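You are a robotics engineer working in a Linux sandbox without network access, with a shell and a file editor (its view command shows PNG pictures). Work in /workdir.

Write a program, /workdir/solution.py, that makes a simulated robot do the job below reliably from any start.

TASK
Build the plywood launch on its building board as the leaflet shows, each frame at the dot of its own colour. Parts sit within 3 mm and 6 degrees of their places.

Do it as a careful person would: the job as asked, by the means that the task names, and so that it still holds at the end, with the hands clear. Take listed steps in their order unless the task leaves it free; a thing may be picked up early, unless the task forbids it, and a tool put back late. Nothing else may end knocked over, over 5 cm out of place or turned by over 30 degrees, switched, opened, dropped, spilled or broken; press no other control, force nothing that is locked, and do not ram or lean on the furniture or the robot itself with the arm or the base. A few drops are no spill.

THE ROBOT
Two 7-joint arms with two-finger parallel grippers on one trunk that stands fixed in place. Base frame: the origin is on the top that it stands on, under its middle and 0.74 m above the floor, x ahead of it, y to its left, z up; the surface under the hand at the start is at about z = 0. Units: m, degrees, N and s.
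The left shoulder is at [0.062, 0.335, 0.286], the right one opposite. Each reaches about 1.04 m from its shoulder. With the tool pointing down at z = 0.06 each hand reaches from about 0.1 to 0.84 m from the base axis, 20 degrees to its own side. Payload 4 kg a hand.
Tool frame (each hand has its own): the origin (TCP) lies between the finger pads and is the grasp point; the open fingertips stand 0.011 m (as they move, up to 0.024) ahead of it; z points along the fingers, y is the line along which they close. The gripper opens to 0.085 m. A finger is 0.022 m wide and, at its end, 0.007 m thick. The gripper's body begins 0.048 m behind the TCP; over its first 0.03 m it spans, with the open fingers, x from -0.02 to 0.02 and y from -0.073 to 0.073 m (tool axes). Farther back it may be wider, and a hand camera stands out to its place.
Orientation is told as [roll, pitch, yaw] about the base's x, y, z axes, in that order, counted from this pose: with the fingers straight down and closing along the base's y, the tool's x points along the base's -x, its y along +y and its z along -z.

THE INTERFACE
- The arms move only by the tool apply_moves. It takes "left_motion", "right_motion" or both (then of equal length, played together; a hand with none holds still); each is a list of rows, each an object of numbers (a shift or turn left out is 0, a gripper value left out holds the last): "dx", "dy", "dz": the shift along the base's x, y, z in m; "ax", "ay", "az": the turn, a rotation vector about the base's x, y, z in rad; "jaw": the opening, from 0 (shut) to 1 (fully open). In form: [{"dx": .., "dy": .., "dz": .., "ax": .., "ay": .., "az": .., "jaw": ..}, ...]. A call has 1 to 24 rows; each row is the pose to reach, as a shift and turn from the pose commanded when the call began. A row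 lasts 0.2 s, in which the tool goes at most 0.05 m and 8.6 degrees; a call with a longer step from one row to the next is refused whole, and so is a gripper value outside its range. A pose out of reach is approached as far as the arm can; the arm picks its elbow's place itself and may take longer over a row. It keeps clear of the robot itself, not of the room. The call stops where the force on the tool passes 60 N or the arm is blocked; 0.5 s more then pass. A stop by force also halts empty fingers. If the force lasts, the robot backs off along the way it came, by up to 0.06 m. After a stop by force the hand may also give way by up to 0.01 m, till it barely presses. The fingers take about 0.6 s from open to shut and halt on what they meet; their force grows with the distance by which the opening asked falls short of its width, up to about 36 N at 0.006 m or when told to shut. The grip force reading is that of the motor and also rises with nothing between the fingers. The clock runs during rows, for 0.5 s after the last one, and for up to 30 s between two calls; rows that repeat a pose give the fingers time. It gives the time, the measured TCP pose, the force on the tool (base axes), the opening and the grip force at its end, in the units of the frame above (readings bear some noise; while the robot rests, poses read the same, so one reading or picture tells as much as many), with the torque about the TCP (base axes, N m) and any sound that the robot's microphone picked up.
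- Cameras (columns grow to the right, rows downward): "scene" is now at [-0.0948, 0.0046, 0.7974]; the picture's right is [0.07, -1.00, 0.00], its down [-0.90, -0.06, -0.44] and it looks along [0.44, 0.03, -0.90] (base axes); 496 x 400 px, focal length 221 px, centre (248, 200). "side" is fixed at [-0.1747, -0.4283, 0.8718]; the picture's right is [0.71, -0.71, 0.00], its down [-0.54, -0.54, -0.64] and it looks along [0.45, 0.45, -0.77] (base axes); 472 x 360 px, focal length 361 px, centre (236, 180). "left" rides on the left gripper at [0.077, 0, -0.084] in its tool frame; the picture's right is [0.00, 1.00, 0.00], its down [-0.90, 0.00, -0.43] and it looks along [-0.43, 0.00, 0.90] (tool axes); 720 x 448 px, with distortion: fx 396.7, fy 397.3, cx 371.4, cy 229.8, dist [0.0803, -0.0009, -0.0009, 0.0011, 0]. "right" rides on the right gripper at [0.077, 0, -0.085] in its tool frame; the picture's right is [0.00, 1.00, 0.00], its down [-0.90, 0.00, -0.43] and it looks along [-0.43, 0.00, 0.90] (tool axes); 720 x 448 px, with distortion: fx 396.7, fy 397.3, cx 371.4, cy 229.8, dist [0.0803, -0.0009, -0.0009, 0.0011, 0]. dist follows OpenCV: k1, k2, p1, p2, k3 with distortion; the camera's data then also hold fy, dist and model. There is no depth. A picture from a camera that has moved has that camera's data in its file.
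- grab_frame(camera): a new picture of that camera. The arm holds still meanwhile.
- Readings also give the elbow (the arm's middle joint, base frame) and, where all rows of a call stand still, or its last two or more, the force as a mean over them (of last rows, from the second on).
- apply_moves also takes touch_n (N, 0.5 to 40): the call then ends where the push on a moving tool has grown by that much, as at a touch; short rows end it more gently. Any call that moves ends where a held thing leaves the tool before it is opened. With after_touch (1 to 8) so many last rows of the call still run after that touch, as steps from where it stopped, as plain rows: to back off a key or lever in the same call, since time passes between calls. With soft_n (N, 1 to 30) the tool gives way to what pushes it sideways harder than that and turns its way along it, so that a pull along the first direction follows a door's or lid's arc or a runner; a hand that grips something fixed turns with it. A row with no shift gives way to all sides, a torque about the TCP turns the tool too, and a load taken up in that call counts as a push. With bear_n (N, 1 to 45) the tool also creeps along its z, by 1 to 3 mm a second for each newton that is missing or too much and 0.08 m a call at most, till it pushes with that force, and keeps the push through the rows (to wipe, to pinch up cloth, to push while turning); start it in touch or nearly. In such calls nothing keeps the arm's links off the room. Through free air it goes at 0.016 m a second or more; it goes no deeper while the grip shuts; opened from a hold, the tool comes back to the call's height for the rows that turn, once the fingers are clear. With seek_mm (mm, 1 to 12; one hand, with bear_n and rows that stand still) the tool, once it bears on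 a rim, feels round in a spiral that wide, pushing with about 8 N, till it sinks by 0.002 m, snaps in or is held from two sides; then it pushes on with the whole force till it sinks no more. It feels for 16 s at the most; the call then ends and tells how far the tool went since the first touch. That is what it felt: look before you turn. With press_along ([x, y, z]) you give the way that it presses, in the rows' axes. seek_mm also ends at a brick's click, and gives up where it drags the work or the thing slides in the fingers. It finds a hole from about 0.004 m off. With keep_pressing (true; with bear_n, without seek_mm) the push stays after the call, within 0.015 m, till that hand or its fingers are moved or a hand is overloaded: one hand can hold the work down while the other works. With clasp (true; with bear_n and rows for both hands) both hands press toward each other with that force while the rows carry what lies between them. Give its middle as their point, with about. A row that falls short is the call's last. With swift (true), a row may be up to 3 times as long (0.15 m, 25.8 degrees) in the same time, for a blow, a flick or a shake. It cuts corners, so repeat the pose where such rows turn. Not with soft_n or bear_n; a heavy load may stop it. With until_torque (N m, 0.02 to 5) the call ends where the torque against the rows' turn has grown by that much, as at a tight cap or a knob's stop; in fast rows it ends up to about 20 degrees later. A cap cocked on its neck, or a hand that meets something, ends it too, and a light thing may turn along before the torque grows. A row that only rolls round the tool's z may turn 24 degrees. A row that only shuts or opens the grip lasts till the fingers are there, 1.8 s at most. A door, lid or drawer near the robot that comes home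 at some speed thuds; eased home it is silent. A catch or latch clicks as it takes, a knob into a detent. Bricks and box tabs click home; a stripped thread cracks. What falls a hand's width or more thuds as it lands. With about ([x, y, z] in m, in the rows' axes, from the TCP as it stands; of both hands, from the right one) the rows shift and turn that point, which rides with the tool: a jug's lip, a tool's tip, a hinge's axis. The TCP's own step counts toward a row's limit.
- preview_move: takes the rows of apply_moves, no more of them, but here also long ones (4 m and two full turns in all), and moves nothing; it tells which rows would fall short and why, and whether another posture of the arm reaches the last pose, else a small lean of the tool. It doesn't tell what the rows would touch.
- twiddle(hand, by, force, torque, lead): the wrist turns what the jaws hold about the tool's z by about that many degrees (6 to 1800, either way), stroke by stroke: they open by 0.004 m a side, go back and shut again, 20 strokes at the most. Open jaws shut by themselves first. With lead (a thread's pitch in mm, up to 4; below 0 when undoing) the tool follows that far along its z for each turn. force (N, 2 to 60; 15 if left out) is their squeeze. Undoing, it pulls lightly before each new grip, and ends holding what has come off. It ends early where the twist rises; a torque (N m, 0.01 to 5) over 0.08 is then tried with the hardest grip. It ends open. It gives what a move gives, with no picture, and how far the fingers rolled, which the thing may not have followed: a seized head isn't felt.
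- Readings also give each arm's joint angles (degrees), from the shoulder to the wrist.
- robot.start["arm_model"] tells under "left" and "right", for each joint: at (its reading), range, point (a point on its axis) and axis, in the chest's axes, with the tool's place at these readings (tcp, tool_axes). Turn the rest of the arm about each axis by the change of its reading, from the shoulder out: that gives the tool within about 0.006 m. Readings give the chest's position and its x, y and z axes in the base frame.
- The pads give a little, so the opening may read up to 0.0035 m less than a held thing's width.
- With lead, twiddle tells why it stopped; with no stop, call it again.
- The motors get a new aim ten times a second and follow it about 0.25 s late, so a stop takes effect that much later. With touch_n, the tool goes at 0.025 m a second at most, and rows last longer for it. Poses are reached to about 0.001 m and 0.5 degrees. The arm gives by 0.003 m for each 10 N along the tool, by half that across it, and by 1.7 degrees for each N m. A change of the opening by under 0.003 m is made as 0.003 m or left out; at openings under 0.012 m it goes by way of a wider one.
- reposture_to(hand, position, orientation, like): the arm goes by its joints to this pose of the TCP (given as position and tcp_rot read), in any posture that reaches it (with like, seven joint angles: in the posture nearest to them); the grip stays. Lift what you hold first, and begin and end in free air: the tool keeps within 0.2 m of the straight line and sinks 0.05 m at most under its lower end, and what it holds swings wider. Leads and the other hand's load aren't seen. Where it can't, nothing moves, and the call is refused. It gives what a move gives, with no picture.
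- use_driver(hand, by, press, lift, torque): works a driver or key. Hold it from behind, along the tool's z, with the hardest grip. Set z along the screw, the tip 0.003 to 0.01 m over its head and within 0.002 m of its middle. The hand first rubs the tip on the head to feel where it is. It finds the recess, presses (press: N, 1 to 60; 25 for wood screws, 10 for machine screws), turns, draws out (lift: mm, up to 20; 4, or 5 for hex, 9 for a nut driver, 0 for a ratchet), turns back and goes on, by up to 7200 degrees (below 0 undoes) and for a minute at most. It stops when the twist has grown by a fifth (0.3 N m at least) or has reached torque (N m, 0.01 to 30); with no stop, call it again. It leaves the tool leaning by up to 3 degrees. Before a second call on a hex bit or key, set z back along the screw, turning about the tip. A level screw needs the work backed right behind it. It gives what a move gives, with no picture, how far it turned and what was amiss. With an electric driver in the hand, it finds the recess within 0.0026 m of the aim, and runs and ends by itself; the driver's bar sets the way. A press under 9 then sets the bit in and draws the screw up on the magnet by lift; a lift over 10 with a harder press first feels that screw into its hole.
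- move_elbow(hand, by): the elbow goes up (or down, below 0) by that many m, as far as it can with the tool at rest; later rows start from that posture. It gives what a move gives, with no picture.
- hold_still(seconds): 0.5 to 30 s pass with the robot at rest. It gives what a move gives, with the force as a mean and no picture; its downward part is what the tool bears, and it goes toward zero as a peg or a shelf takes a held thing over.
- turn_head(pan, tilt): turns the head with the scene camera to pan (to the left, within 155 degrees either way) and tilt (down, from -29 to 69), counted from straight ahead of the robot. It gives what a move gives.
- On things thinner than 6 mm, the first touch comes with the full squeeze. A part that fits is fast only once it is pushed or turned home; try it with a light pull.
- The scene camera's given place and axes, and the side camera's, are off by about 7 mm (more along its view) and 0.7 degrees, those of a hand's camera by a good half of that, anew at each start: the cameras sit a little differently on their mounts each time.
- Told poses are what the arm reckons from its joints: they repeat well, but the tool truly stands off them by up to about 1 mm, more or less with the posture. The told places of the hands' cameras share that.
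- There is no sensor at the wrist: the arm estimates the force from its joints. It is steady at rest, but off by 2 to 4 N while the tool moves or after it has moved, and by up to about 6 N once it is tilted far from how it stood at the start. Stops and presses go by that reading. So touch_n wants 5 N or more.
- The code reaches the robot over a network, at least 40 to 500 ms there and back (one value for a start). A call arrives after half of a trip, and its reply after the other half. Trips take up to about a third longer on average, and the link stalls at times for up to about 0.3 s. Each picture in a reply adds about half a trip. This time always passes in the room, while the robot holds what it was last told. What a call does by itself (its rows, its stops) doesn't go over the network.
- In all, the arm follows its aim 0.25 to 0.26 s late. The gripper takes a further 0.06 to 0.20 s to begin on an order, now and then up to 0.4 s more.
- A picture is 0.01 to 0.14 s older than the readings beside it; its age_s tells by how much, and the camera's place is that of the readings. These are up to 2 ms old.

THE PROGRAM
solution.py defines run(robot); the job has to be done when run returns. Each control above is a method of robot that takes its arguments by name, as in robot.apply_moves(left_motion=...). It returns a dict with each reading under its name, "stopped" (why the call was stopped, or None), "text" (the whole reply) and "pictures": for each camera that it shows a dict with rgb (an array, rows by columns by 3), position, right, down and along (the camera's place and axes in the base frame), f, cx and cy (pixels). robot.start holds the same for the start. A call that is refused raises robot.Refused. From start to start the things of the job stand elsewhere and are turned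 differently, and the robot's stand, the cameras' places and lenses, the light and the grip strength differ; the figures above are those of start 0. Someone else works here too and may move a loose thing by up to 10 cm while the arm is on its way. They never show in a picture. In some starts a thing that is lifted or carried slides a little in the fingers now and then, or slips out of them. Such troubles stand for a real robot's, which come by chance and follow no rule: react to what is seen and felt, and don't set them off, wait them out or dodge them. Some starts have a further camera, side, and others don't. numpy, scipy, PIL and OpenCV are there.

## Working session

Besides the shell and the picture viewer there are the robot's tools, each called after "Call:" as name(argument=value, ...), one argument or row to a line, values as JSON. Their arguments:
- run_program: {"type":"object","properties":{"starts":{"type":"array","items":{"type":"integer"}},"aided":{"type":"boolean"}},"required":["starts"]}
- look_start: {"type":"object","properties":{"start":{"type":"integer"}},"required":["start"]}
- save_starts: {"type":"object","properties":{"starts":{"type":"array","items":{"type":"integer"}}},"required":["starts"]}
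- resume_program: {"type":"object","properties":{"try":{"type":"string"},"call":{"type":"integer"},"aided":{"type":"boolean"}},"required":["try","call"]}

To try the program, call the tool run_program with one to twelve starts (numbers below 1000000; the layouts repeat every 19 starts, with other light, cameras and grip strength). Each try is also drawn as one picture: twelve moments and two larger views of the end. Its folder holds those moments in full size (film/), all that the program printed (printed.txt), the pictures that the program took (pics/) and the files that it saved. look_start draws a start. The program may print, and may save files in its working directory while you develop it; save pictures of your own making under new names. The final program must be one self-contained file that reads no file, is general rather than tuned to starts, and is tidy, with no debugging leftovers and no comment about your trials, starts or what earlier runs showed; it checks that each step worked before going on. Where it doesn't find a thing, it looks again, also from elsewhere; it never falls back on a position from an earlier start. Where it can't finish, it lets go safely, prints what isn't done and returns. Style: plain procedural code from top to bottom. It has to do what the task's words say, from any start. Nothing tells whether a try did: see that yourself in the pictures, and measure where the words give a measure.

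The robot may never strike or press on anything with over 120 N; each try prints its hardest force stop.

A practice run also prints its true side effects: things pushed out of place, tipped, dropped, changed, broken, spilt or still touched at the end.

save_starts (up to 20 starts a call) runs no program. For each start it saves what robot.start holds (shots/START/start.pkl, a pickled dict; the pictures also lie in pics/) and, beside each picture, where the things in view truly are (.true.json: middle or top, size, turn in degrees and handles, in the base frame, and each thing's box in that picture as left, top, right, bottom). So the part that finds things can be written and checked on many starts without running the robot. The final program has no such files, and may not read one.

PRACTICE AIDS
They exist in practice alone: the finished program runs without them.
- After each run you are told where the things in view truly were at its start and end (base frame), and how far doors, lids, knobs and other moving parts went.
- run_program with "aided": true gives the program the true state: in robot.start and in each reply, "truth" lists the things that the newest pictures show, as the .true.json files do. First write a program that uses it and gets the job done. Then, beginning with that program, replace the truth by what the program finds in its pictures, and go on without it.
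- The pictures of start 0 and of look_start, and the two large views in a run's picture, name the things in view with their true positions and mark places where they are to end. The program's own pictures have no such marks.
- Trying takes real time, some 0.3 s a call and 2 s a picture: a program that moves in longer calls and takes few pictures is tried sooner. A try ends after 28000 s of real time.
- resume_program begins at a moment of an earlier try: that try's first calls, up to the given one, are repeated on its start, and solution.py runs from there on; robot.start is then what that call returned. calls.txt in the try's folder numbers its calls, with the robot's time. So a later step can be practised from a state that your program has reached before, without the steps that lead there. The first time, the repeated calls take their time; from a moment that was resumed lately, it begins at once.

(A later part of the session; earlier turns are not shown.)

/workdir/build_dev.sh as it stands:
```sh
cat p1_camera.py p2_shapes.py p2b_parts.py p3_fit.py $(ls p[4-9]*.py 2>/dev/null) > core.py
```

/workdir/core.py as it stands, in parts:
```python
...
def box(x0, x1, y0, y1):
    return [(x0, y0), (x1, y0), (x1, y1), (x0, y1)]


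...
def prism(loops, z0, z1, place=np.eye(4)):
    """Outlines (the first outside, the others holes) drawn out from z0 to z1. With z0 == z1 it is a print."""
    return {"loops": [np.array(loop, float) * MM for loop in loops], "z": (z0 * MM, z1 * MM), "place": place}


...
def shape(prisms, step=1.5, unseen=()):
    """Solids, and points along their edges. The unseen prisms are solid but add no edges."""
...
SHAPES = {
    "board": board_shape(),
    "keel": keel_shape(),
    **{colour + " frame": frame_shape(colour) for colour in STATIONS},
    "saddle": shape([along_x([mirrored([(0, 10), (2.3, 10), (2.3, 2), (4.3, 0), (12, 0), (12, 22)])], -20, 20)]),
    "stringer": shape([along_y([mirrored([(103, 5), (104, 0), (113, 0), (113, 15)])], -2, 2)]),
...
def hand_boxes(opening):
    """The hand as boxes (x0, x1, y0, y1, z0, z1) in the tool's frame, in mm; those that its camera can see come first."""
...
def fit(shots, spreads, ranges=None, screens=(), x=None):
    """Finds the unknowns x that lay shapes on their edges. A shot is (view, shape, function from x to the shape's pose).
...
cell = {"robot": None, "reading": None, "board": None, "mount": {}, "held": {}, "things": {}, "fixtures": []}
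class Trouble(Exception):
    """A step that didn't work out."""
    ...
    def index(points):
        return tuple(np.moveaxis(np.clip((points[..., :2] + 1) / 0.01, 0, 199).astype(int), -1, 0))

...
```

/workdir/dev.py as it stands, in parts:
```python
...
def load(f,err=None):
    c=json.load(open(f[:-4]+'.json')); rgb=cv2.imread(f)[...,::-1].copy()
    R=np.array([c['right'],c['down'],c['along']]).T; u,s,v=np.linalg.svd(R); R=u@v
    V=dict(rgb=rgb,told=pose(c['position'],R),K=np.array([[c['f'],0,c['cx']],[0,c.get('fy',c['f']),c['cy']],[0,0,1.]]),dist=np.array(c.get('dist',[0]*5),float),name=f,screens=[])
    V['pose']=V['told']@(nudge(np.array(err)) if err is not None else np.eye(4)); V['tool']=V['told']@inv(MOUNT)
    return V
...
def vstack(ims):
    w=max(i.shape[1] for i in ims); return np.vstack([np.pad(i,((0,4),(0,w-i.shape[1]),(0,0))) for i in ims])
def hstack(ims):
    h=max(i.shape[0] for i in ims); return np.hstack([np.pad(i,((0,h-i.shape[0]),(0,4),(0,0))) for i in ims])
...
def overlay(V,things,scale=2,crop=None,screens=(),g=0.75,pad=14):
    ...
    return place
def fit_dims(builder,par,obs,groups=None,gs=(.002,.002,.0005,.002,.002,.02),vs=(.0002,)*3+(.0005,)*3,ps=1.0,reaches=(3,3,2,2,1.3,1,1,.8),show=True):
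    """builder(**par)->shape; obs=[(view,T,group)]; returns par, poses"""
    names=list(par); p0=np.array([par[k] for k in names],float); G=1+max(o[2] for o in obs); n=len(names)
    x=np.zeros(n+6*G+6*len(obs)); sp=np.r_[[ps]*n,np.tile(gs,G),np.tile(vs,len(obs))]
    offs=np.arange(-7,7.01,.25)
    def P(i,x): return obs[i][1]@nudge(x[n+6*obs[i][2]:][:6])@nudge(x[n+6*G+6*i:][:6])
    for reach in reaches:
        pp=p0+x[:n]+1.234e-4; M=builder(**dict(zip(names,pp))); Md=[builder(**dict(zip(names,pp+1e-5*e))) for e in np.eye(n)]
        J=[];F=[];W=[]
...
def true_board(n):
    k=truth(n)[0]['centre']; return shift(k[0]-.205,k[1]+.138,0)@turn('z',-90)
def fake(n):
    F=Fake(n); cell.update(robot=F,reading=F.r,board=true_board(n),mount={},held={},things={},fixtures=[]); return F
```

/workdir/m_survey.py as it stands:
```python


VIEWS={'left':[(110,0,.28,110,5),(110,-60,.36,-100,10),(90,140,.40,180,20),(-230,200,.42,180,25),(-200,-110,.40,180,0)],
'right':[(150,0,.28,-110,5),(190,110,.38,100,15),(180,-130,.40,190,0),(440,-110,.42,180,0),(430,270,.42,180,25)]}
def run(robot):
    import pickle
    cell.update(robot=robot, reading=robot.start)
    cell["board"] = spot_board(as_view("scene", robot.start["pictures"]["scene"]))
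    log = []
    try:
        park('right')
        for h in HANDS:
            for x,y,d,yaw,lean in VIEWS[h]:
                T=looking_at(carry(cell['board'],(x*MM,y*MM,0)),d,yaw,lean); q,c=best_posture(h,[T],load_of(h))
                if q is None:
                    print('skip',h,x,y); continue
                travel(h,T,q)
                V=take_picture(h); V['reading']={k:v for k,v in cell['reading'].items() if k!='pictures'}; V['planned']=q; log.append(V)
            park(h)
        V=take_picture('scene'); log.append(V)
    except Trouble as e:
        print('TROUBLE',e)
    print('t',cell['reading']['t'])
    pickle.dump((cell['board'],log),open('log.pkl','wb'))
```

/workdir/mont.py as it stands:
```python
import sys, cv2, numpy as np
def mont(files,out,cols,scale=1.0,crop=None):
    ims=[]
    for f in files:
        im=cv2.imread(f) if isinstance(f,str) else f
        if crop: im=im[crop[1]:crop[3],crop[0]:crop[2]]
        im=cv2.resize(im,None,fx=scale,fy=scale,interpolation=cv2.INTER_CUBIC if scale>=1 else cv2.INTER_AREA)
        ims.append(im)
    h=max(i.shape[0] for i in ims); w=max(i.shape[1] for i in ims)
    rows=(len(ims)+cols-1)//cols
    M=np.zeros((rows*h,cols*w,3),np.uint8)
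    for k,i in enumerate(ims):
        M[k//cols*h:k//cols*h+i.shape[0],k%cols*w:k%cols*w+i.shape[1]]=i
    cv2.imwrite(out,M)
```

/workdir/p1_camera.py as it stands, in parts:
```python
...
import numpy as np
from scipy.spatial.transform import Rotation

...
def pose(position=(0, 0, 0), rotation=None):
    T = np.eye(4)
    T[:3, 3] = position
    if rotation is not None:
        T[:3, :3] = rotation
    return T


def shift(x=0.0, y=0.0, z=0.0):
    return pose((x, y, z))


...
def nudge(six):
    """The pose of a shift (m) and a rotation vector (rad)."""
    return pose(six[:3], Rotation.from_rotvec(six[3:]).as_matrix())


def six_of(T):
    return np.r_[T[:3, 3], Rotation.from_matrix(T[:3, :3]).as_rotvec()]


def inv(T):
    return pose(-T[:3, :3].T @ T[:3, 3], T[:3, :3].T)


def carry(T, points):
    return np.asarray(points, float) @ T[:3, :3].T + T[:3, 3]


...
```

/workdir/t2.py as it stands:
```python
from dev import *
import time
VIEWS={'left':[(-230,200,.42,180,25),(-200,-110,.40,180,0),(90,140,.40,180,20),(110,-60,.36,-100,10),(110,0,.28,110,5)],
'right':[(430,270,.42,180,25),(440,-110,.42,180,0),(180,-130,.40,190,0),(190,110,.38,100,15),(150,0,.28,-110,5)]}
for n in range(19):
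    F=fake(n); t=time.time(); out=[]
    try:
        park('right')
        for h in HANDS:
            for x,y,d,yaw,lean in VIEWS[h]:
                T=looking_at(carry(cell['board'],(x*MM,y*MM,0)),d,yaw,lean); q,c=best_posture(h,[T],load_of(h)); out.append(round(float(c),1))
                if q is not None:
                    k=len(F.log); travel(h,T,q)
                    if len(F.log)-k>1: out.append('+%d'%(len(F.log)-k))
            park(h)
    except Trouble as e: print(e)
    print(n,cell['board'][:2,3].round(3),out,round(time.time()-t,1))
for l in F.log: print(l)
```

View /workdir/view/a.png

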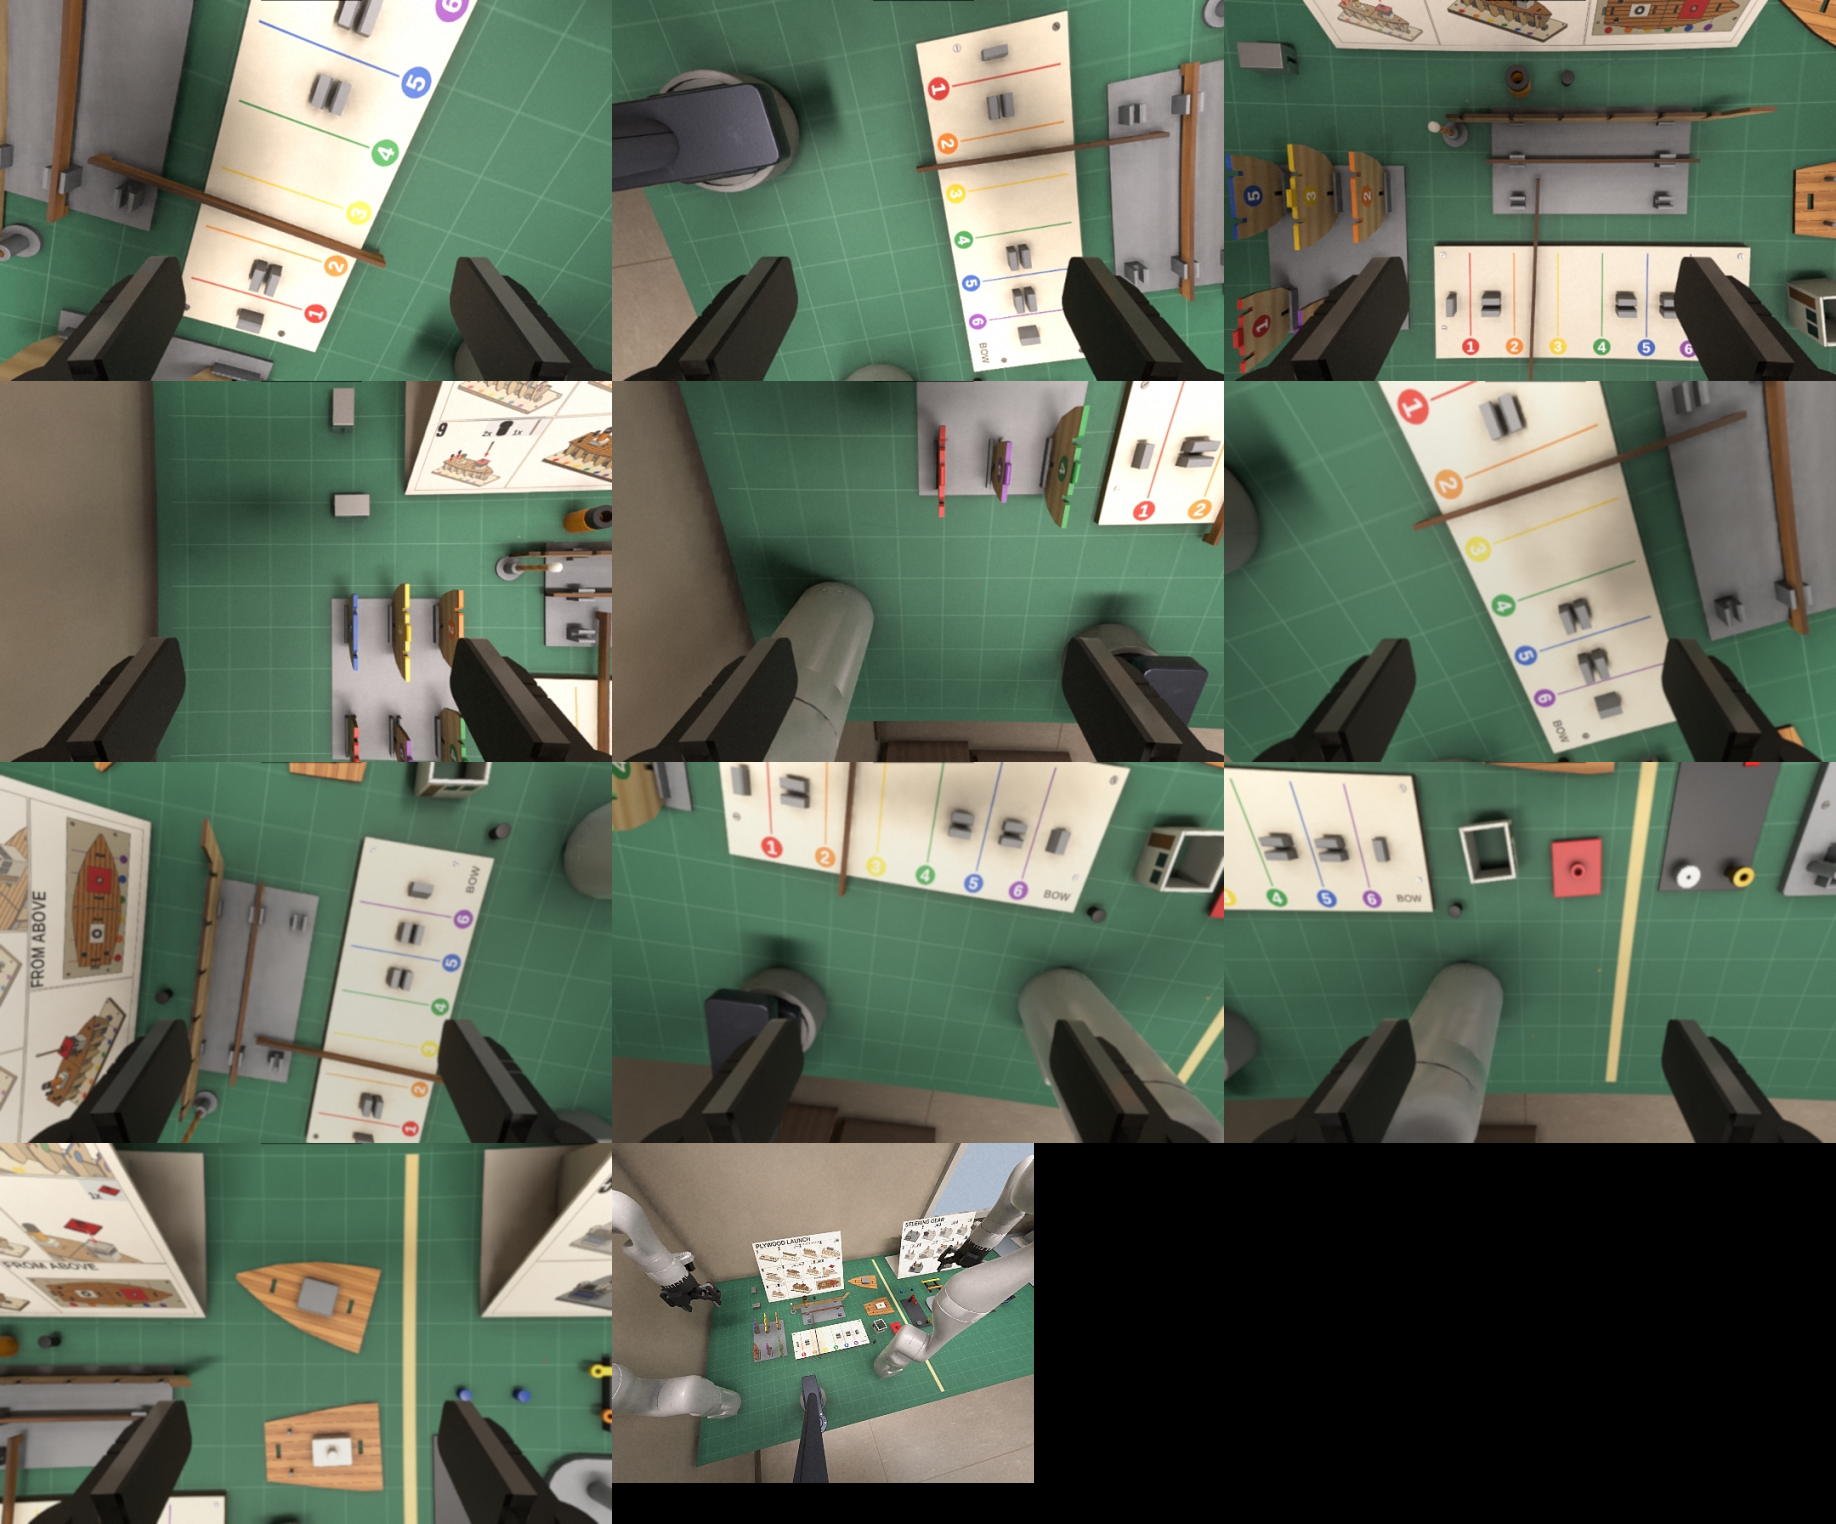

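```bash
cd /workdir && cat >> p5_see.py <<'EOF'


def calibrate(hand, views):
    """Finds how the hand's camera sits on its mount, and the board's pose, from pictures of the board."""
    board, model = cell["board"], SHAPES["board"]
    flat, share, _ = fit([(views[0], model, lambda x: board @ shift(0.135) @ nudge(np.r_[x[:3], 0, 0, x[3]]) @ shift(-0.135))],
                         [0.03, 0.03, 0.007, 0.04], [0.036, 0.036, 0.008, 0.05])
    board = board @ shift(0.135) @ nudge(np.r_[flat[:3], 0, 0, flat[3]]) @ shift(-0.135)
    seen = []
    for view in views:
        x, share, count = fit([(view, model, lambda x: board @ shift(0.135) @ nudge(x) @ shift(-0.135))],
                              [0.015] * 3 + [0.02] * 3, [0.018, 0.018, 0.006, 0, 0, 0.012])
        print(round(share, 2), count, (x * 1e3).round(1))
        if share > 0.5 and count > 150:
            seen.append((view["told"], inv(view["pose"]) @ board @ shift(0.135) @ nudge(x) @ shift(-0.135), view))
    if len(seen) < 2:
        raise Trouble(f"the {hand} camera didn't see the board well")
    board = pose(board[:3, 3] * [1, 1, 0], board[:3, :3])
    spreads = np.array([0.005] * 3 + [0.006] * 3 + [0.03, 0.03, 0.0003, 0.0005, 0.0005, 0.04])
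    corners = np.array([(x, y, 0.012) for x in (-0.04, 0.31) for y in (-0.065, 0.065)])

    def misses(x):
        return np.concatenate([(carry(told @ nudge(x[:6]) @ T, corners) - carry(board @ nudge(x[6:]), corners)).ravel() / 0.0007
                               for told, T, _ in seen] + [x / spreads])

    result = least_squares(misses, np.zeros(12), x_scale=spreads)
    print('miss', (result.fun[:-12].reshape(-1, 12).std(1) * 0.7).round(2))
    cell["mount"][hand] = nudge(result.x[:6])
    return board @ nudge(result.x[6:])
EOF
sed -i 's/^from scipy.spatial.transform import Rotation/from scipy.optimize import least_squares\nfrom scipy.spatial.transform import Rotation/' p1_camera.py
sh build_dev.sh; cat > t3.py <<'EOF'
from dev import *
import time
for n in (1,3,8):
    B,log=pickle.load(open(f'runs/007_start{n}/log.pkl','rb'))
    F=fake(n); cell['board']=B
    for h,ids in (('left',[1,0,2]),('right',[6,5,7])):
        t=time.time(); b=calibrate(h,[log[i] for i in ids]); cell['board']=b
        print(n,h,(six_of(cell['mount'][h])*1e3).round(2),(six_of(inv(true_board(n))@b)*1e3).round(2),round(time.time()-t,1))
EOF
python3 t3.py
```

```text
Traceback (most recent call last):
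  File "/workdir/t3.py", line 7, in <module>
    t=time.time(); b=calibrate(h,[log[i] for i in ids]); cell['board']=b
                     ~~~~~~~~~^^^^^^^^^^^^^^^^^^^^^^^^^
TypeError: calibrate() missing 1 required positional argument: 'model'
```

```bash
cd /workdir && python3 - <<'EOF'
s=open('dev.py').read()
i=s.index('def calibrate'); j=s.index('def fit_dims')
open('dev.py','w').write(s[:i]+s[j:])
EOF
python3 t3.py
```

```text
0.88 700 [ 0.  -0.1  0.5 -0.   6.5  0.7]
0.89 700 [ 3.4  5.9  0.6 -1.2 -7.7  1.7]
0.78 700 [-0.8  6.5  0.9 -2.2  0.8  1.8]
miss [0.13 0.33 0.38]
1 left [ 2.8   1.38 -2.49 -5.76  0.76 -2.98] [ 0.47 -0.79  0.08 -0.1  -0.08 -1.66] 0.6
0.79 700 [ 0.   0.1  0.1  2.2 -1.3  0.4]
0.85 700 [ 2.8 -7.8  0.5 -5.   4.7 -0.8]
0.86 700 [-1.8 -7.   1.3  0.3  4.6 -0.6]
miss [0.12 0.2  0.06]
1 right [ 2.71 -0.85 -6.37 -2.09  3.21  2.11] [ 0.08  0.35 -0.02 -0.14  0.03 -3.11] 0.6
0.83 700 [-0.  -0.   0.1 -0.4  1.6 -0. ]
0.9 700 [ 3.  11.3  0.4 -1.2 -3.8  0.3]
0.78 700 [-3.   6.5  0.5 -2.3 -1.7 -0.6]
miss [0.12 0.14 0.18]
3 left [ 6.01  0.07  4.75 -2.04 -1.07 -1.89] [ 0.03 -0.64  0.03 -0.06 -0.11 -0.11] 0.6
0.73 700 [-0.  -0.  -0.1 -7.  -0.3  0.3]
0.82 700 [-7.8 -4.9 -1.3 -2.4 -0.2  0.1]
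0.82 700 [-6.1 -0.7 -1.4 -3.5 -3.7  1. ]
miss [0.17 0.25 0.19]
3 right [ 3.4   4.35 -0.89  0.25 -1.99 -2.96] [-0.15  1.22  0.01 -0.17 -0.11 -2.06] 0.6
0.94 700 [ 0.   0.1 -0.3  7.  -5.3 -0.4]
0.94 700 [ 9.  -1.5 -1.8 -5.7 -0.8  0.5]
0.82 700 [ 5.5 -0.   0.  -4.5 -6.7 -1.3]
miss [0.21 0.12 0.12]
8 left [ 0.57  1.94 11.6   2.57 -6.42 -1.81] [ 0.13  1.45  0.06  0.   -0.16  3.37] 0.6
0.82 700 [  0.   -0.2  -0.6 -14.1  -4.7   1.8]
0.91 700 [-4.6  0.5 -0.5  2.4  2.5  1.7]
0.86 700 [-2.9  2.4 -0.6 -2.4 -4.   2.6]
miss [0.4  0.14 0.26]
8 right [ 1.57  0.16  3.29 -3.44 -4.95  1.32] [-0.24  0.88  0.03 -0.16 -0.2  -1.41] 0.6
```

```bash
cd /workdir && sed -i "/print(round(share, 2), count/d; /print('miss'/d" p5_see.py && sh build_dev.sh && cat > t3.py <<'EOF'
from dev import *
import time
ims=[]
for n in (1,8):
    B,log=pickle.load(open(f'runs/007_start{n}/log.pkl','rb'))
    F=fake(n); cell['board']=B
    for h,ids in (('left',[1,0,2]),('right',[6,5,7])):
        b=calibrate(h,[log[i] for i in ids]); cell['board']=b
        V=dict(log[ids[1]]); V['pose']=V['told']@cell['mount'][h]; V['screens']=[]
        w=V['reading'][h+'_opening']; print(w)
        M=shape([prism([box(a,b,c,d)],e,f) for a,b,c,d,e,f in hand_boxes(w)[[0,5]]])
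        im=overlay(V,[(M,V['tool'])],3,(0,270,720,448),g=0.45); ims.append(np.hstack([im[:,:760],im[:,-760:]]))
cv2.imwrite('view/a.png',vstack(ims[:3]))
EOF
python3 t3.py
```

```text
0.0851
0.0851
0.0853
0.0853
```

View /workdir/view/a.png

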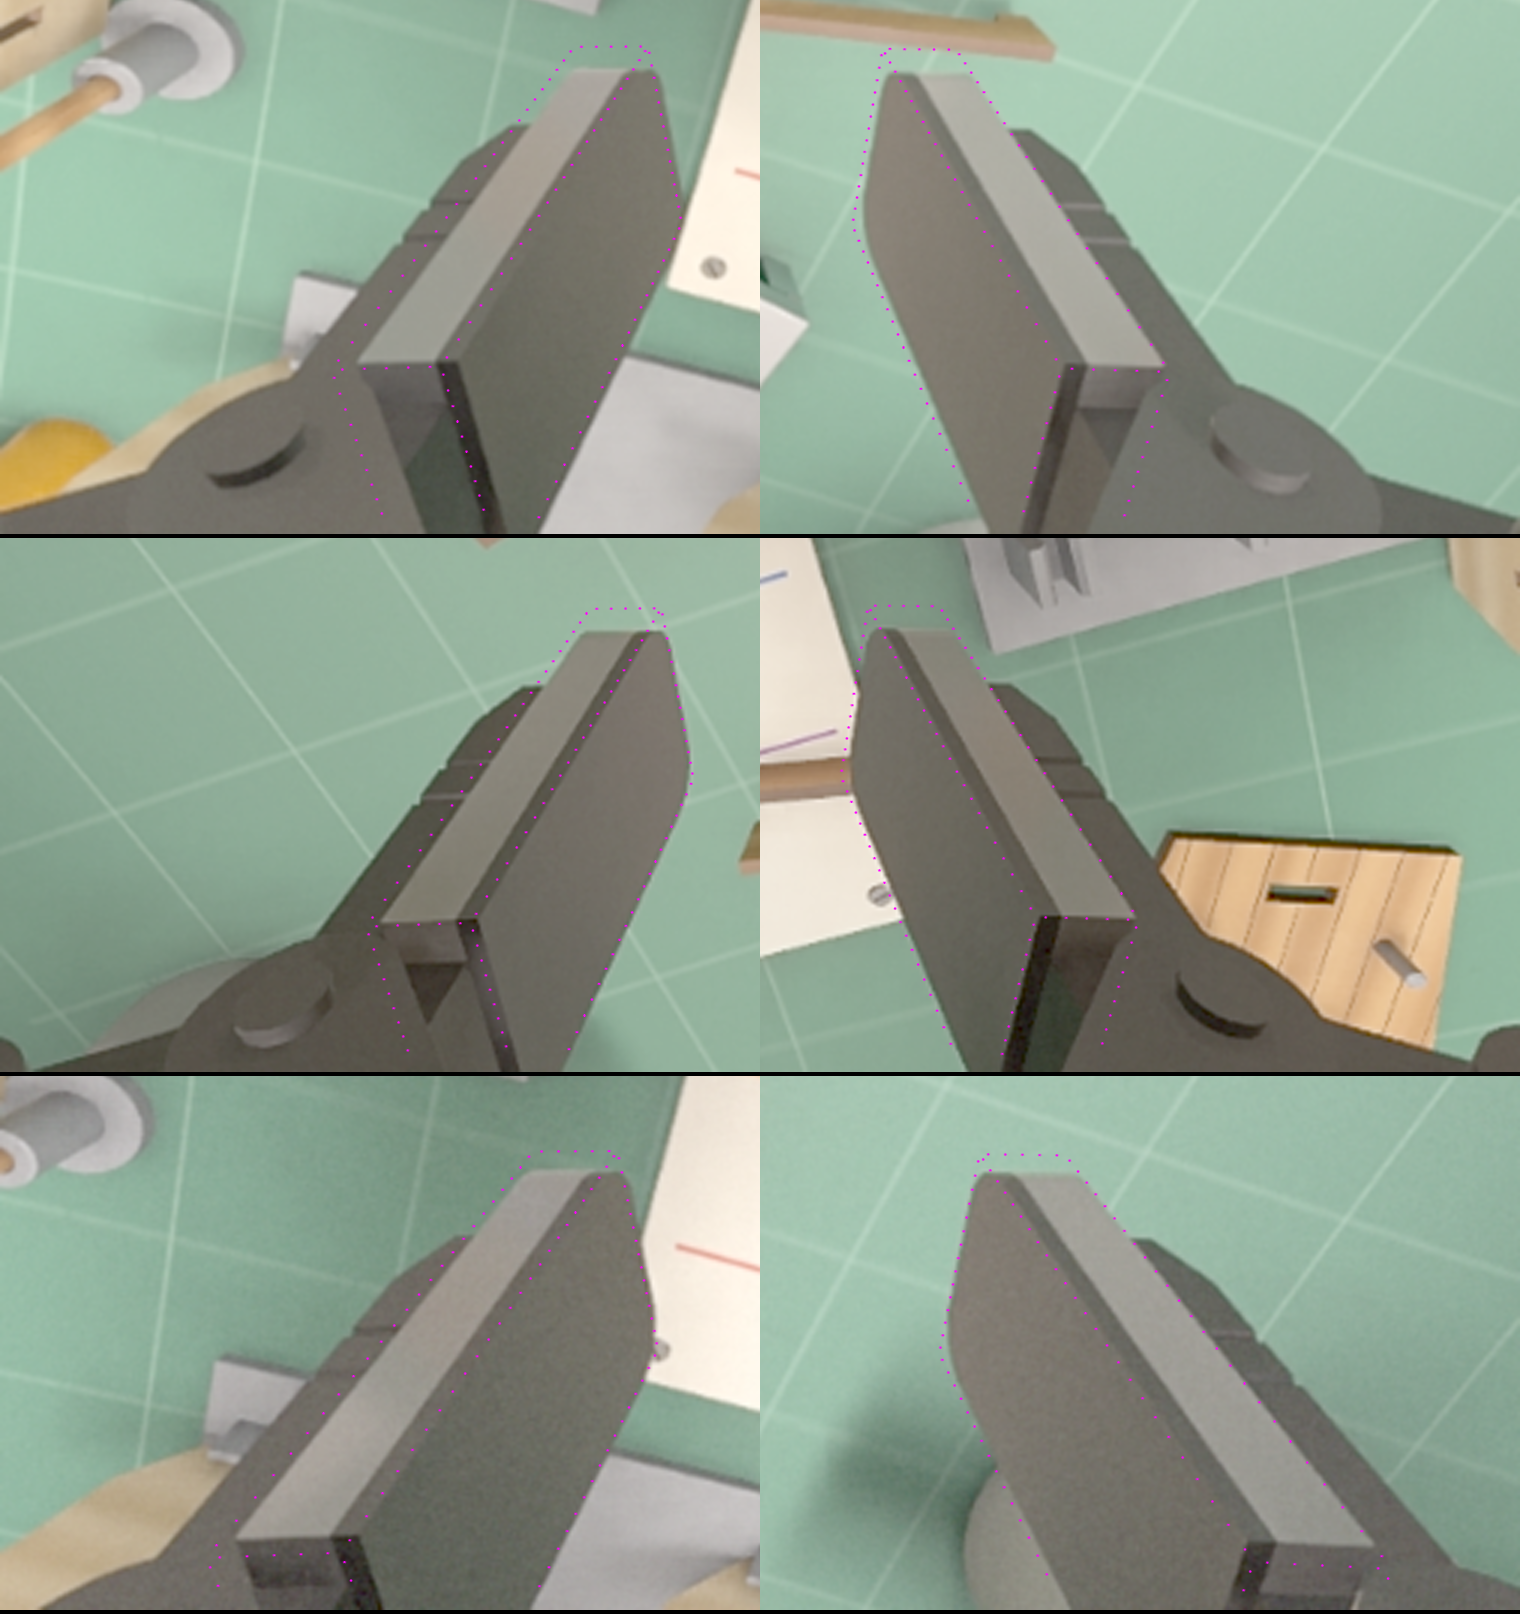

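```bash
cd /workdir && python3 - <<'EOF'
s=open('m_survey.py').read()
i=s.index('VIEWS='); j=s.index('def run')
s=s[:i]+'''VIEWS={'left':[(110,0,.28,110,5),(90,150,.40,180,20),(110,-20,.36,-100,10),(-220,-40,.42,180,10),(-230,230,.42,180,25)],
'right':[(150,0,.28,-110,5),(160,-50,.40,190,10),(190,90,.38,100,15),(440,-20,.42,180,10),(430,270,.42,180,25)]}
'''+s[j:]
open('m_survey.py','w').write(s)
s=open('t2.py').read()
i=s.index('VIEWS='); j=s.index('for n in range')
s=s[:i]+open('m_survey.py').read().split('def run')[0]+s[j:].replace('for l in F.log: print(l)','')
open('t2.py','w').write(s)
EOF
python3 t2.py; cat core.py m_survey.py > solution.py
```

```text
0 [0.24  0.205] [0.0, 0.0, 0.1, 0.1, 0.0, 0.1, '+2', 0.1, 0.2, 0.1, 0.0] 0.3
1 [0.29  0.255] [0.0, 0.0, 0.0, 0.0, 0.0, 0.2, '+2', 0.1, 0.2, 0.0, 0.0] 0.3
2 [0.29  0.155] [0.1, 0.0, 0.1, 0.1, 0.0, 0.1, '+2', 0.0, 0.1, 0.0, 0.0] 0.3
3 [0.29  0.055] [0.2, 0.1, 0.2, 0.1, 0.0, 0.1, 0.0, 0.1, 0.0, 0.0] 0.3
4 [0.29  0.105] [0.1, 0.1, 0.1, 0.1, 0.0, 0.1, 0.0, 0.1, 0.0, 0.0] 0.2
5 [0.29  0.055] [0.2, 0.1, 0.2, 0.1, 0.0, 0.1, 0.0, 0.1, 0.0, 0.0] 0.2
6 [0.24  0.205] [0.0, 0.0, 0.1, 0.1, 0.0, 0.1, '+2', 0.1, 0.2, 0.1, 0.0] 0.3
7 [0.24  0.205] [0.0, 0.0, 0.1, 0.1, 0.0, 0.1, '+2', 0.1, 0.2, 0.1, 0.0] 0.3
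8 [0.24  0.005] [0.2, 0.1, 0.3, 0.2, 0.1, 0.0, 0.0, 0.0, 0.1, 0.0] 0.2
9 [0.19  0.155] [0.0, 0.0, 0.3, 0.2, 0.0, 0.1, '+2', 0.0, 0.1, 0.2, 0.0] 0.3
10 [0.29  0.155] [0.1, 0.0, 0.1, 0.1, 0.0, 0.1, '+2', 0.0, 0.1, 0.0, 0.0] 0.3
11 [0.29  0.255] [0.0, 0.0, 0.0, 0.0, 0.0, 0.2, '+2', 0.1, 0.2, 0.0, 0.0] 0.3
12 [0.19  0.055] [0.1, 0.1, 0.3, 0.2, 0.0, 0.0, 0.0, 0.0, 0.1, 0.0] 0.3
13 [0.19  0.105] [0.1, 0.0, 0.3, 0.2, 0.0, 0.0, '+2', 0.0, 0.1, 0.2, 0.0] 0.3
14 [0.19  0.055] [0.1, 0.1, 0.3, 0.2, 0.0, 0.0, 0.0, 0.0, 0.1, 0.0] 0.3
15 [0.24  0.205] [0.0, 0.0, 0.1, 0.1, 0.0, 0.1, '+2', 0.1, 0.2, 0.1, 0.0] 0.3
16 [0.29  0.255] [0.0, 0.0, 0.0, 0.0, 0.0, 0.2, '+2', 0.1, 0.2, 0.0, 0.0] 0.3
17 [0.19  0.155] [0.0, 0.0, 0.3, 0.2, 0.0, 0.1, '+2', 0.0, 0.1, 0.2, 0.0] 0.3
18 [0.29  0.055] [0.2, 0.1, 0.2, 0.1, 0.0, 0.1, 0.0, 0.1, 0.0, 0.0] 0.3
```

Call:
run_program(
  starts=[24,29,31,32,33,36,37],
)

```text
start 24: the program ran to its end; ended at 65 s after 24 calls; force stops 0; side effects: none; picture: runs/008_start24/film.png
truly, at the start (base frame, m): plywood keel middle [0.495, -0.083, 0.035], turned -90.0 degrees; red dot frame middle [0.285, 0.255, 0.039], turned -90.0 degrees; orange dot frame middle [0.415, 0.15, 0.035], turned -90.0 degrees; yellow dot frame middle [0.415, 0.203, 0.039], turned -90.0 degrees; green dot frame middle [0.285, 0.15, 0.039], turned -90.0 degrees; blue dot frame middle [0.415, 0.255, 0.035], turned -90.0 degrees; purple dot frame middle [0.285, 0.203, 0.039], turned -90.0 degrees; ballast saddle middle [0.151, -0.083, 0.011], turned -27.0 degrees; ballast saddle middle [0.47, 0.316, 0.011], turned 9.0 degrees; deck stringer middle [0.405, -0.08, 0.015], turned -90.0 degrees; deck stringer middle [0.533, -0.077, 0.008], turned 86.0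 degrees; aft deck middle [0.405, -0.354, 0.016], turned -90.0 degrees; fore deck middle [0.592, -0.413, 0.009], turned -126.0 degrees; wheelhouse middle [0.304, -0.314, 0.022], turned -149.0 degrees; wheelhouse roof middle [0.241, -0.423, 0.012], turned 63.0 degrees; ship funnel middle [0.154, 0.253, 0.021], turned 47.0 degrees
truly, at the end (base frame, m): plywood keel middle [0.495, -0.083, 0.035], turned -90.0 degrees; red dot frame middle [0.285, 0.255, 0.039], turned -90.0 degrees; orange dot frame middle [0.415, 0.15, 0.035], turned -90.0 degrees; yellow dot frame middle [0.415, 0.203, 0.039], turned -90.0 degrees; green dot frame middle [0.285, 0.15, 0.039], turned -90.0 degrees; blue dot frame middle [0.415, 0.255, 0.035], turned -90.0 degrees; purple dot frame middle [0.285, 0.203, 0.039], turned -90.0 degrees; ballast saddle middle [0.151, -0.083, 0.011], turned -27.0 degrees; ballast saddle middle [0.47, 0.316, 0.011], turned 9.0 degrees; deck stringer middle [0.405, -0.08, 0.015], turned -90.0 degrees; deck stringer middle [0.533, -0.077, 0.008], turned 86.0 degrees; aft deck middle [0.405, -0.354, 0.016], turned -90.0 degrees; fore deck middle [0.592, -0.413, 0.009], turned -126.0 degrees; wheelhouse middle [0.304, -0.314, 0.022], turned -149.0 degrees; wheelhouse roof middle [0.241, -0.423, 0.012], turned 63.0 degrees; ship funnel middle [0.154, 0.253, 0.021], turned 47.0 degrees
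t 64.7

start 29: the program ran to its end; ended at 65 s after 25 calls; force stops 0; side effects: none; picture: runs/008_start29/film.png
truly, at the start (base frame, m): plywood keel middle [0.495, 0.017, 0.035], turned -90.0 degrees; red dot frame middle [0.285, 0.355, 0.039], turned -90.0 degrees; orange dot frame middle [0.415, 0.25, 0.035], turned -90.0 degrees; yellow dot frame middle [0.415, 0.303, 0.039], turned -90.0 degrees; green dot frame middle [0.285, 0.25, 0.039], turned -90.0 degrees; blue dot frame middle [0.415, 0.355, 0.035], turned -90.0 degrees; purple dot frame middle [0.285, 0.303, 0.039], turned -90.0 degrees; ballast saddle middle [0.373, 0.012, 0.011], turned 88.0 degrees; ballast saddle middle [0.235, 0.406, 0.011], turned -19.0 degrees; deck stringer middle [0.405, 0.02, 0.015], turned -90.0 degrees; deck stringer middle [0.438, 0.074, 0.01], turned -90.0 degrees; aft deck middle [0.408, -0.249, 0.016], turned -118.0 degrees; fore deck middle [0.618, -0.284, 0.009], turned -43.0 degrees; wheelhouse middle [0.142, 0.022, 0.022], turned -89.0 degrees; wheelhouse roof middle [0.126, -0.233, 0.012], turned 19.0 degrees; ship funnel middle [0.496, 0.364, 0.021], turned 164.0 degrees
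truly, at the end (base frame, m): plywood keel middle [0.495, 0.017, 0.035], turned -90.0 degrees; red dot frame middle [0.285, 0.355, 0.039], turned -90.0 degrees; orange dot frame middle [0.415, 0.25, 0.035], turned -90.0 degrees; yellow dot frame middle [0.415, 0.303, 0.039], turned -90.0 degrees; green dot frame middle [0.285, 0.25, 0.039], turned -90.0 degrees; blue dot frame middle [0.415, 0.355, 0.035], turned -90.0 degrees; purple dot frame middle [0.285, 0.303, 0.039], turned -90.0 degrees; ballast saddle middle [0.373, 0.012, 0.011], turned 88.0 degrees; ballast saddle middle [0.235, 0.406, 0.011], turned -19.0 degrees; deck stringer middle [0.405, 0.02, 0.015], turned -90.0 degrees; deck stringer middle [0.438, 0.074, 0.01], turned -90.0 degrees; aft deck middle [0.408, -0.249, 0.016], turned -118.0 degrees; fore deck middle [0.618, -0.284, 0.009], turned -43.0 degrees; wheelhouse middle [0.142, 0.022, 0.022], turned -89.0 degrees; wheelhouse roof middle [0.126, -0.233, 0.012], turned 19.0 degrees; ship funnel middle [0.496, 0.364, 0.021], turned 164.0 degrees
t 65.1

start 31: the program ran to its end; ended at 75 s after 25 calls; force stops 0; side effects: none; picture: runs/008_start31/film.png
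truly, at the start (base frame, m): plywood keel middle [0.395, -0.083, 0.035], turned -90.0 degrees; red dot frame middle [0.185, 0.255, 0.039], turned -90.0 degrees; orange dot frame middle [0.315, 0.15, 0.035], turned -90.0 degrees; yellow dot frame middle [0.315, 0.203, 0.039], turned -90.0 degrees; green dot frame middle [0.185, 0.15, 0.039], turned -90.0 degrees; blue dot frame middle [0.315, 0.255, 0.035], turned -90.0 degrees; purple dot frame middle [0.185, 0.203, 0.039], turned -90.0 degrees; ballast saddle middle [0.562, 0.237, 0.011], turned -163.0 degrees; ballast saddle middle [0.216, 0.325, 0.011], turned -58.0 degrees; deck stringer middle [0.423, -0.053, 0.008], turned -94.0 degrees; deck stringer middle [0.35, -0.08, 0.015], turned -90.0 degrees; aft deck middle [0.283, -0.339, 0.016], turned -126.0 degrees; fore deck middle [0.499, -0.367, 0.009], turned -94.0 degrees; wheelhouse middle [0.062, -0.224, 0.022], turned -123.0 degrees; wheelhouse roof middle [0.072, -0.433, 0.012], turned 4.0 degrees; ship funnel middle [0.408, 0.216, 0.021], turned 172.0 degrees
truly, at the end (base frame, m): plywood keel middle [0.395, -0.083, 0.035], turned -90.0 degrees; red dot frame middle [0.185, 0.255, 0.039], turned -90.0 degrees; orange dot frame middle [0.315, 0.15, 0.035], turned -90.0 degrees; yellow dot frame middle [0.315, 0.203, 0.039], turned -90.0 degrees; green dot frame middle [0.185, 0.15, 0.039], turned -90.0 degrees; blue dot frame middle [0.315, 0.255, 0.035], turned -90.0 degrees; purple dot frame middle [0.185, 0.203, 0.039], turned -90.0 degrees; ballast saddle middle [0.562, 0.237, 0.011], turned -163.0 degrees; ballast saddle middle [0.216, 0.325, 0.011], turned -58.0 degrees; deck stringer middle [0.423, -0.053, 0.008], turned -94.0 degrees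; deck stringer middle [0.35, -0.08, 0.015], turned -90.0 degrees; aft deck middle [0.283, -0.339, 0.016], turned -126.0 degrees; fore deck middle [0.499, -0.367, 0.009], turned -94.0 degrees; wheelhouse middle [0.062, -0.224, 0.022], turned -123.0 degrees; wheelhouse roof middle [0.072, -0.433, 0.012], turned 4.0 degrees; ship funnel middle [0.408, 0.216, 0.021], turned 172.0 degrees
t 74.3

start 32: the program ran to its end; ended at 66 s after 25 calls; force stops 0; side effects: none; picture: runs/008_start32/film.png
truly, at the start (base frame, m): plywood keel middle [0.395, -0.033, 0.035], turned -90.0 degrees; red dot frame middle [0.185, 0.305, 0.039], turned -90.0 degrees; orange dot frame middle [0.315, 0.2, 0.035], turned -90.0 degrees; yellow dot frame middle [0.315, 0.253, 0.039], turned -90.0 degrees; green dot frame middle [0.185, 0.2, 0.039], turned -90.0 degrees; blue dot frame middle [0.315, 0.305, 0.035], turned -90.0 degrees; purple dot frame middle [0.185, 0.253, 0.039], turned -90.0 degrees; ballast saddle middle [0.455, 0.326, 0.011], turned 16.0 degrees; ballast saddle middle [0.22, 0.39, 0.011], turned 74.0 degrees; deck stringer middle [0.174, -0.085, 0.015], turned 159.0 degrees; deck stringer middle [0.222, 0.049, 0.015], turned 161.0 degrees; aft deck middle [0.304, -0.355, 0.016], turned -173.0 degrees; fore deck middle [0.502, -0.318, 0.009], turned -139.0 degrees; wheelhouse middle [0.18, -0.296, 0.022], turned -72.0 degrees; wheelhouse roof middle [0.032, -0.171, 0.012], turned -175.0 degrees; ship funnel middle [0.329, 0.121, 0.021], turned 96.0 degrees
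truly, at the end (base frame, m): plywood keel middle [0.395, -0.033, 0.035], turned -90.0 degrees; red dot frame middle [0.185, 0.305, 0.039], turned -90.0 degrees; orange dot frame middle [0.315, 0.2, 0.035], turned -90.0 degrees; yellow dot frame middle [0.315, 0.253, 0.039], turned -90.0 degrees; green dot frame middle [0.185, 0.2, 0.039], turned -90.0 degrees; blue dot frame middle [0.315, 0.305, 0.035], turned -90.0 degrees; purple dot frame middle [0.185, 0.253, 0.039], turned -90.0 degrees; ballast saddle middle [0.455, 0.326, 0.011], turned 16.0 degrees; ballast saddle middle [0.22, 0.39, 0.011], turned 74.0 degrees; deck stringer middle [0.174, -0.085, 0.015], turned 159.0 degrees; deck stringer middle [0.222, 0.049, 0.015], turned 161.0 degrees; aft deck middle [0.304, -0.355, 0.016], turned -173.0 degrees; fore deck middle [0.502, -0.318, 0.009], turned -139.0 degrees; wheelhouse middle [0.18, -0.296, 0.022], turned -72.0 degrees; wheelhouse roof middle [0.032, -0.171, 0.012], turned -175.0 degrees; ship funnel middle [0.329, 0.121, 0.021], turned 96.0 degrees
t 66.3

start 33: the program ran to its end; ended at 71 s after 24 calls; force stops 0; side effects: none; picture: runs/008_start33/film.png
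truly, at the start (base frame, m): plywood keel middle [0.395, -0.083, 0.035], turned -90.0 degrees; red dot frame middle [0.185, 0.255, 0.039], turned -90.0 degrees; orange dot frame middle [0.315, 0.15, 0.035], turned -90.0 degrees; yellow dot frame middle [0.315, 0.203, 0.039], turned -90.0 degrees; green dot frame middle [0.185, 0.15, 0.039], turned -90.0 degrees; blue dot frame middle [0.315, 0.255, 0.035], turned -90.0 degrees; purple dot frame middle [0.185, 0.203, 0.039], turned -90.0 degrees; ballast saddle middle [0.087, 0.19, 0.011], turned 128.0 degrees; ballast saddle middle [0.327, 0.407, 0.011], turned 62.0 degrees; deck stringer middle [0.198, -0.059, 0.015], turned 7.0 degrees; deck stringer middle [0.35, -0.08, 0.015], turned -90.0 degrees; aft deck middle [0.313, -0.324, 0.016], turned -92.0 degrees; fore deck middle [0.515, -0.41, 0.009], turned 73.0 degrees; wheelhouse middle [0.201, -0.439, 0.022], turned -121.0 degrees; wheelhouse roof middle [-0.013, -0.209, 0.012], turned -76.0 degrees; ship funnel middle [0.1, 0.247, 0.021], turned 101.0 degrees
truly, at the end (base frame, m): plywood keel middle [0.395, -0.083, 0.035], turned -90.0 degrees; red dot frame middle [0.185, 0.255, 0.039], turned -90.0 degrees; orange dot frame middle [0.315, 0.15, 0.035], turned -90.0 degrees; yellow dot frame middle [0.315, 0.203, 0.039], turned -90.0 degrees; green dot frame middle [0.185, 0.15, 0.039], turned -90.0 degrees; blue dot frame middle [0.315, 0.255, 0.035], turned -90.0 degrees; purple dot frame middle [0.185, 0.203, 0.039], turned -90.0 degrees; ballast saddle middle [0.087, 0.19, 0.011], turned 128.0 degrees; ballast saddle middle [0.327, 0.407, 0.011], turned 62.0 degrees; deck stringer middle [0.198, -0.059, 0.015], turned 7.0 degrees; deck stringer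 middle [0.35, -0.08, 0.015], turned -90.0 degrees; aft deck middle [0.313, -0.324, 0.016], turned -92.0 degrees; fore deck middle [0.515, -0.41, 0.009], turned 73.0 degrees; wheelhouse middle [0.201, -0.439, 0.022], turned -121.0 degrees; wheelhouse roof middle [-0.013, -0.209, 0.012], turned -76.0 degrees; ship funnel middle [0.1, 0.247, 0.021], turned 101.0 degrees
t 70.7

start 36: the program ran to its end; ended at 73 s after 25 calls; force stops 0; side effects: none; picture: runs/008_start36/film.png
truly, at the start (base frame, m): plywood keel middle [0.395, 0.017, 0.035], turned -90.0 degrees; red dot frame middle [0.185, 0.355, 0.039], turned -90.0 degrees; orange dot frame middle [0.315, 0.25, 0.035], turned -90.0 degrees; yellow dot frame middle [0.315, 0.303, 0.039], turned -90.0 degrees; green dot frame middle [0.185, 0.25, 0.039], turned -90.0 degrees; blue dot frame middle [0.315, 0.355, 0.035], turned -90.0 degrees; purple dot frame middle [0.185, 0.303, 0.039], turned -90.0 degrees; ballast saddle middle [0.354, 0.423, 0.011], turned -4.0 degrees; ballast saddle middle [0.401, 0.328, 0.011], turned 90.0 degrees; deck stringer middle [0.2, -0.048, 0.015], turned 9.0 degrees; deck stringer middle [0.165, 0.064, 0.015], turned 0.0 degrees; aft deck middle [0.281, -0.257, 0.016], turned -89.0 degrees; fore deck middle [0.452, -0.273, 0.009], turned 125.0 degrees; wheelhouse middle [0.186, -0.201, 0.022], turned -92.0 degrees; wheelhouse roof middle [-0.019, -0.143, 0.012], turned -66.0 degrees; ship funnel middle [0.36, 0.482, 0.021], turned 81.0 degrees
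truly, at the end (base frame, m): plywood keel middle [0.395, 0.017, 0.035], turned -90.0 degrees; red dot frame middle [0.185, 0.355, 0.039], turned -90.0 degrees; orange dot frame middle [0.315, 0.25, 0.035], turned -90.0 degrees; yellow dot frame middle [0.315, 0.303, 0.039], turned -90.0 degrees; green dot frame middle [0.185, 0.25, 0.039], turned -90.0 degrees; blue dot frame middle [0.315, 0.355, 0.035], turned -90.0 degrees; purple dot frame middle [0.185, 0.303, 0.039], turned -90.0 degrees; ballast saddle middle [0.354, 0.423, 0.011], turned -4.0 degrees; ballast saddle middle [0.401, 0.328, 0.011], turned 90.0 degrees; deck stringer middle [0.2, -0.048, 0.015], turned 9.0 degrees; deck stringer middle [0.165, 0.064, 0.015], turned 0.0 degrees; aft deck middle [0.281, -0.257, 0.016], turned -89.0 degrees; fore deck middle [0.452, -0.273, 0.009], turned 125.0 degrees; wheelhouse middle [0.186, -0.201, 0.022], turned -92.0 degrees; wheelhouse roof middle [-0.019, -0.143, 0.012], turned -66.0 degrees; ship funnel middle [0.36, 0.482, 0.021], turned 81.0 degrees
t 72.0

start 37: the program ran to its end; ended at 72 s after 24 calls; force stops 0; side effects: none; picture: runs/008_start37/film.png
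truly, at the start (base frame, m): plywood keel middle [0.495, -0.083, 0.035], turned -90.0 degrees; red dot frame middle [0.285, 0.255, 0.039], turned -90.0 degrees; orange dot frame middle [0.415, 0.15, 0.035], turned -90.0 degrees; yellow dot frame middle [0.415, 0.203, 0.039], turned -90.0 degrees; green dot frame middle [0.285, 0.15, 0.039], turned -90.0 degrees; blue dot frame middle [0.415, 0.255, 0.035], turned -90.0 degrees; purple dot frame middle [0.285, 0.203, 0.039], turned -90.0 degrees; ballast saddle middle [0.08, 0.052, 0.011], turned -147.0 degrees; ballast saddle middle [0.539, -0.147, 0.011], turned -89.0 degrees; deck stringer middle [0.298, -0.086, 0.015], turned 150.0 degrees; deck stringer middle [0.45, -0.08, 0.015], turned -90.0 degrees; aft deck middle [0.413, -0.387, 0.016], turned 167.0 degrees; fore deck middle [0.63, -0.359, 0.009], turned -16.0 degrees; wheelhouse middle [0.152, -0.173, 0.022], turned -98.0 degrees; wheelhouse roof middle [0.236, -0.466, 0.012], turned 2.0 degrees; ship funnel middle [0.301, 0.11, 0.021], turned -37.0 degrees
truly, at the end (base frame, m): plywood keel middle [0.495, -0.083, 0.035], turned -90.0 degrees; red dot frame middle [0.285, 0.255, 0.039], turned -90.0 degrees; orange dot frame middle [0.415, 0.15, 0.035], turned -90.0 degrees; yellow dot frame middle [0.415, 0.203, 0.039], turned -90.0 degrees; green dot frame middle [0.285, 0.15, 0.039], turned -90.0 degrees; blue dot frame middle [0.415, 0.255, 0.035], turned -90.0 degrees; purple dot frame middle [0.285, 0.203, 0.039], turned -90.0 degrees; ballast saddle middle [0.08, 0.052, 0.011], turned -147.0 degrees; ballast saddle middle [0.539, -0.147, 0.011], turned -89.0 degrees; deck stringer middle [0.298, -0.086, 0.015], turned 150.0 degrees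; deck stringer middle [0.45, -0.08, 0.015], turned -90.0 degrees; aft deck middle [0.413, -0.387, 0.016], turned 167.0 degrees; fore deck middle [0.63, -0.359, 0.009], turned -16.0 degrees; wheelhouse middle [0.152, -0.173, 0.022], turned -98.0 degrees; wheelhouse roof middle [0.236, -0.466, 0.012], turned 2.0 degrees; ship funnel middle [0.301, 0.11, 0.021], turned -37.0 degrees
t 70.9
```

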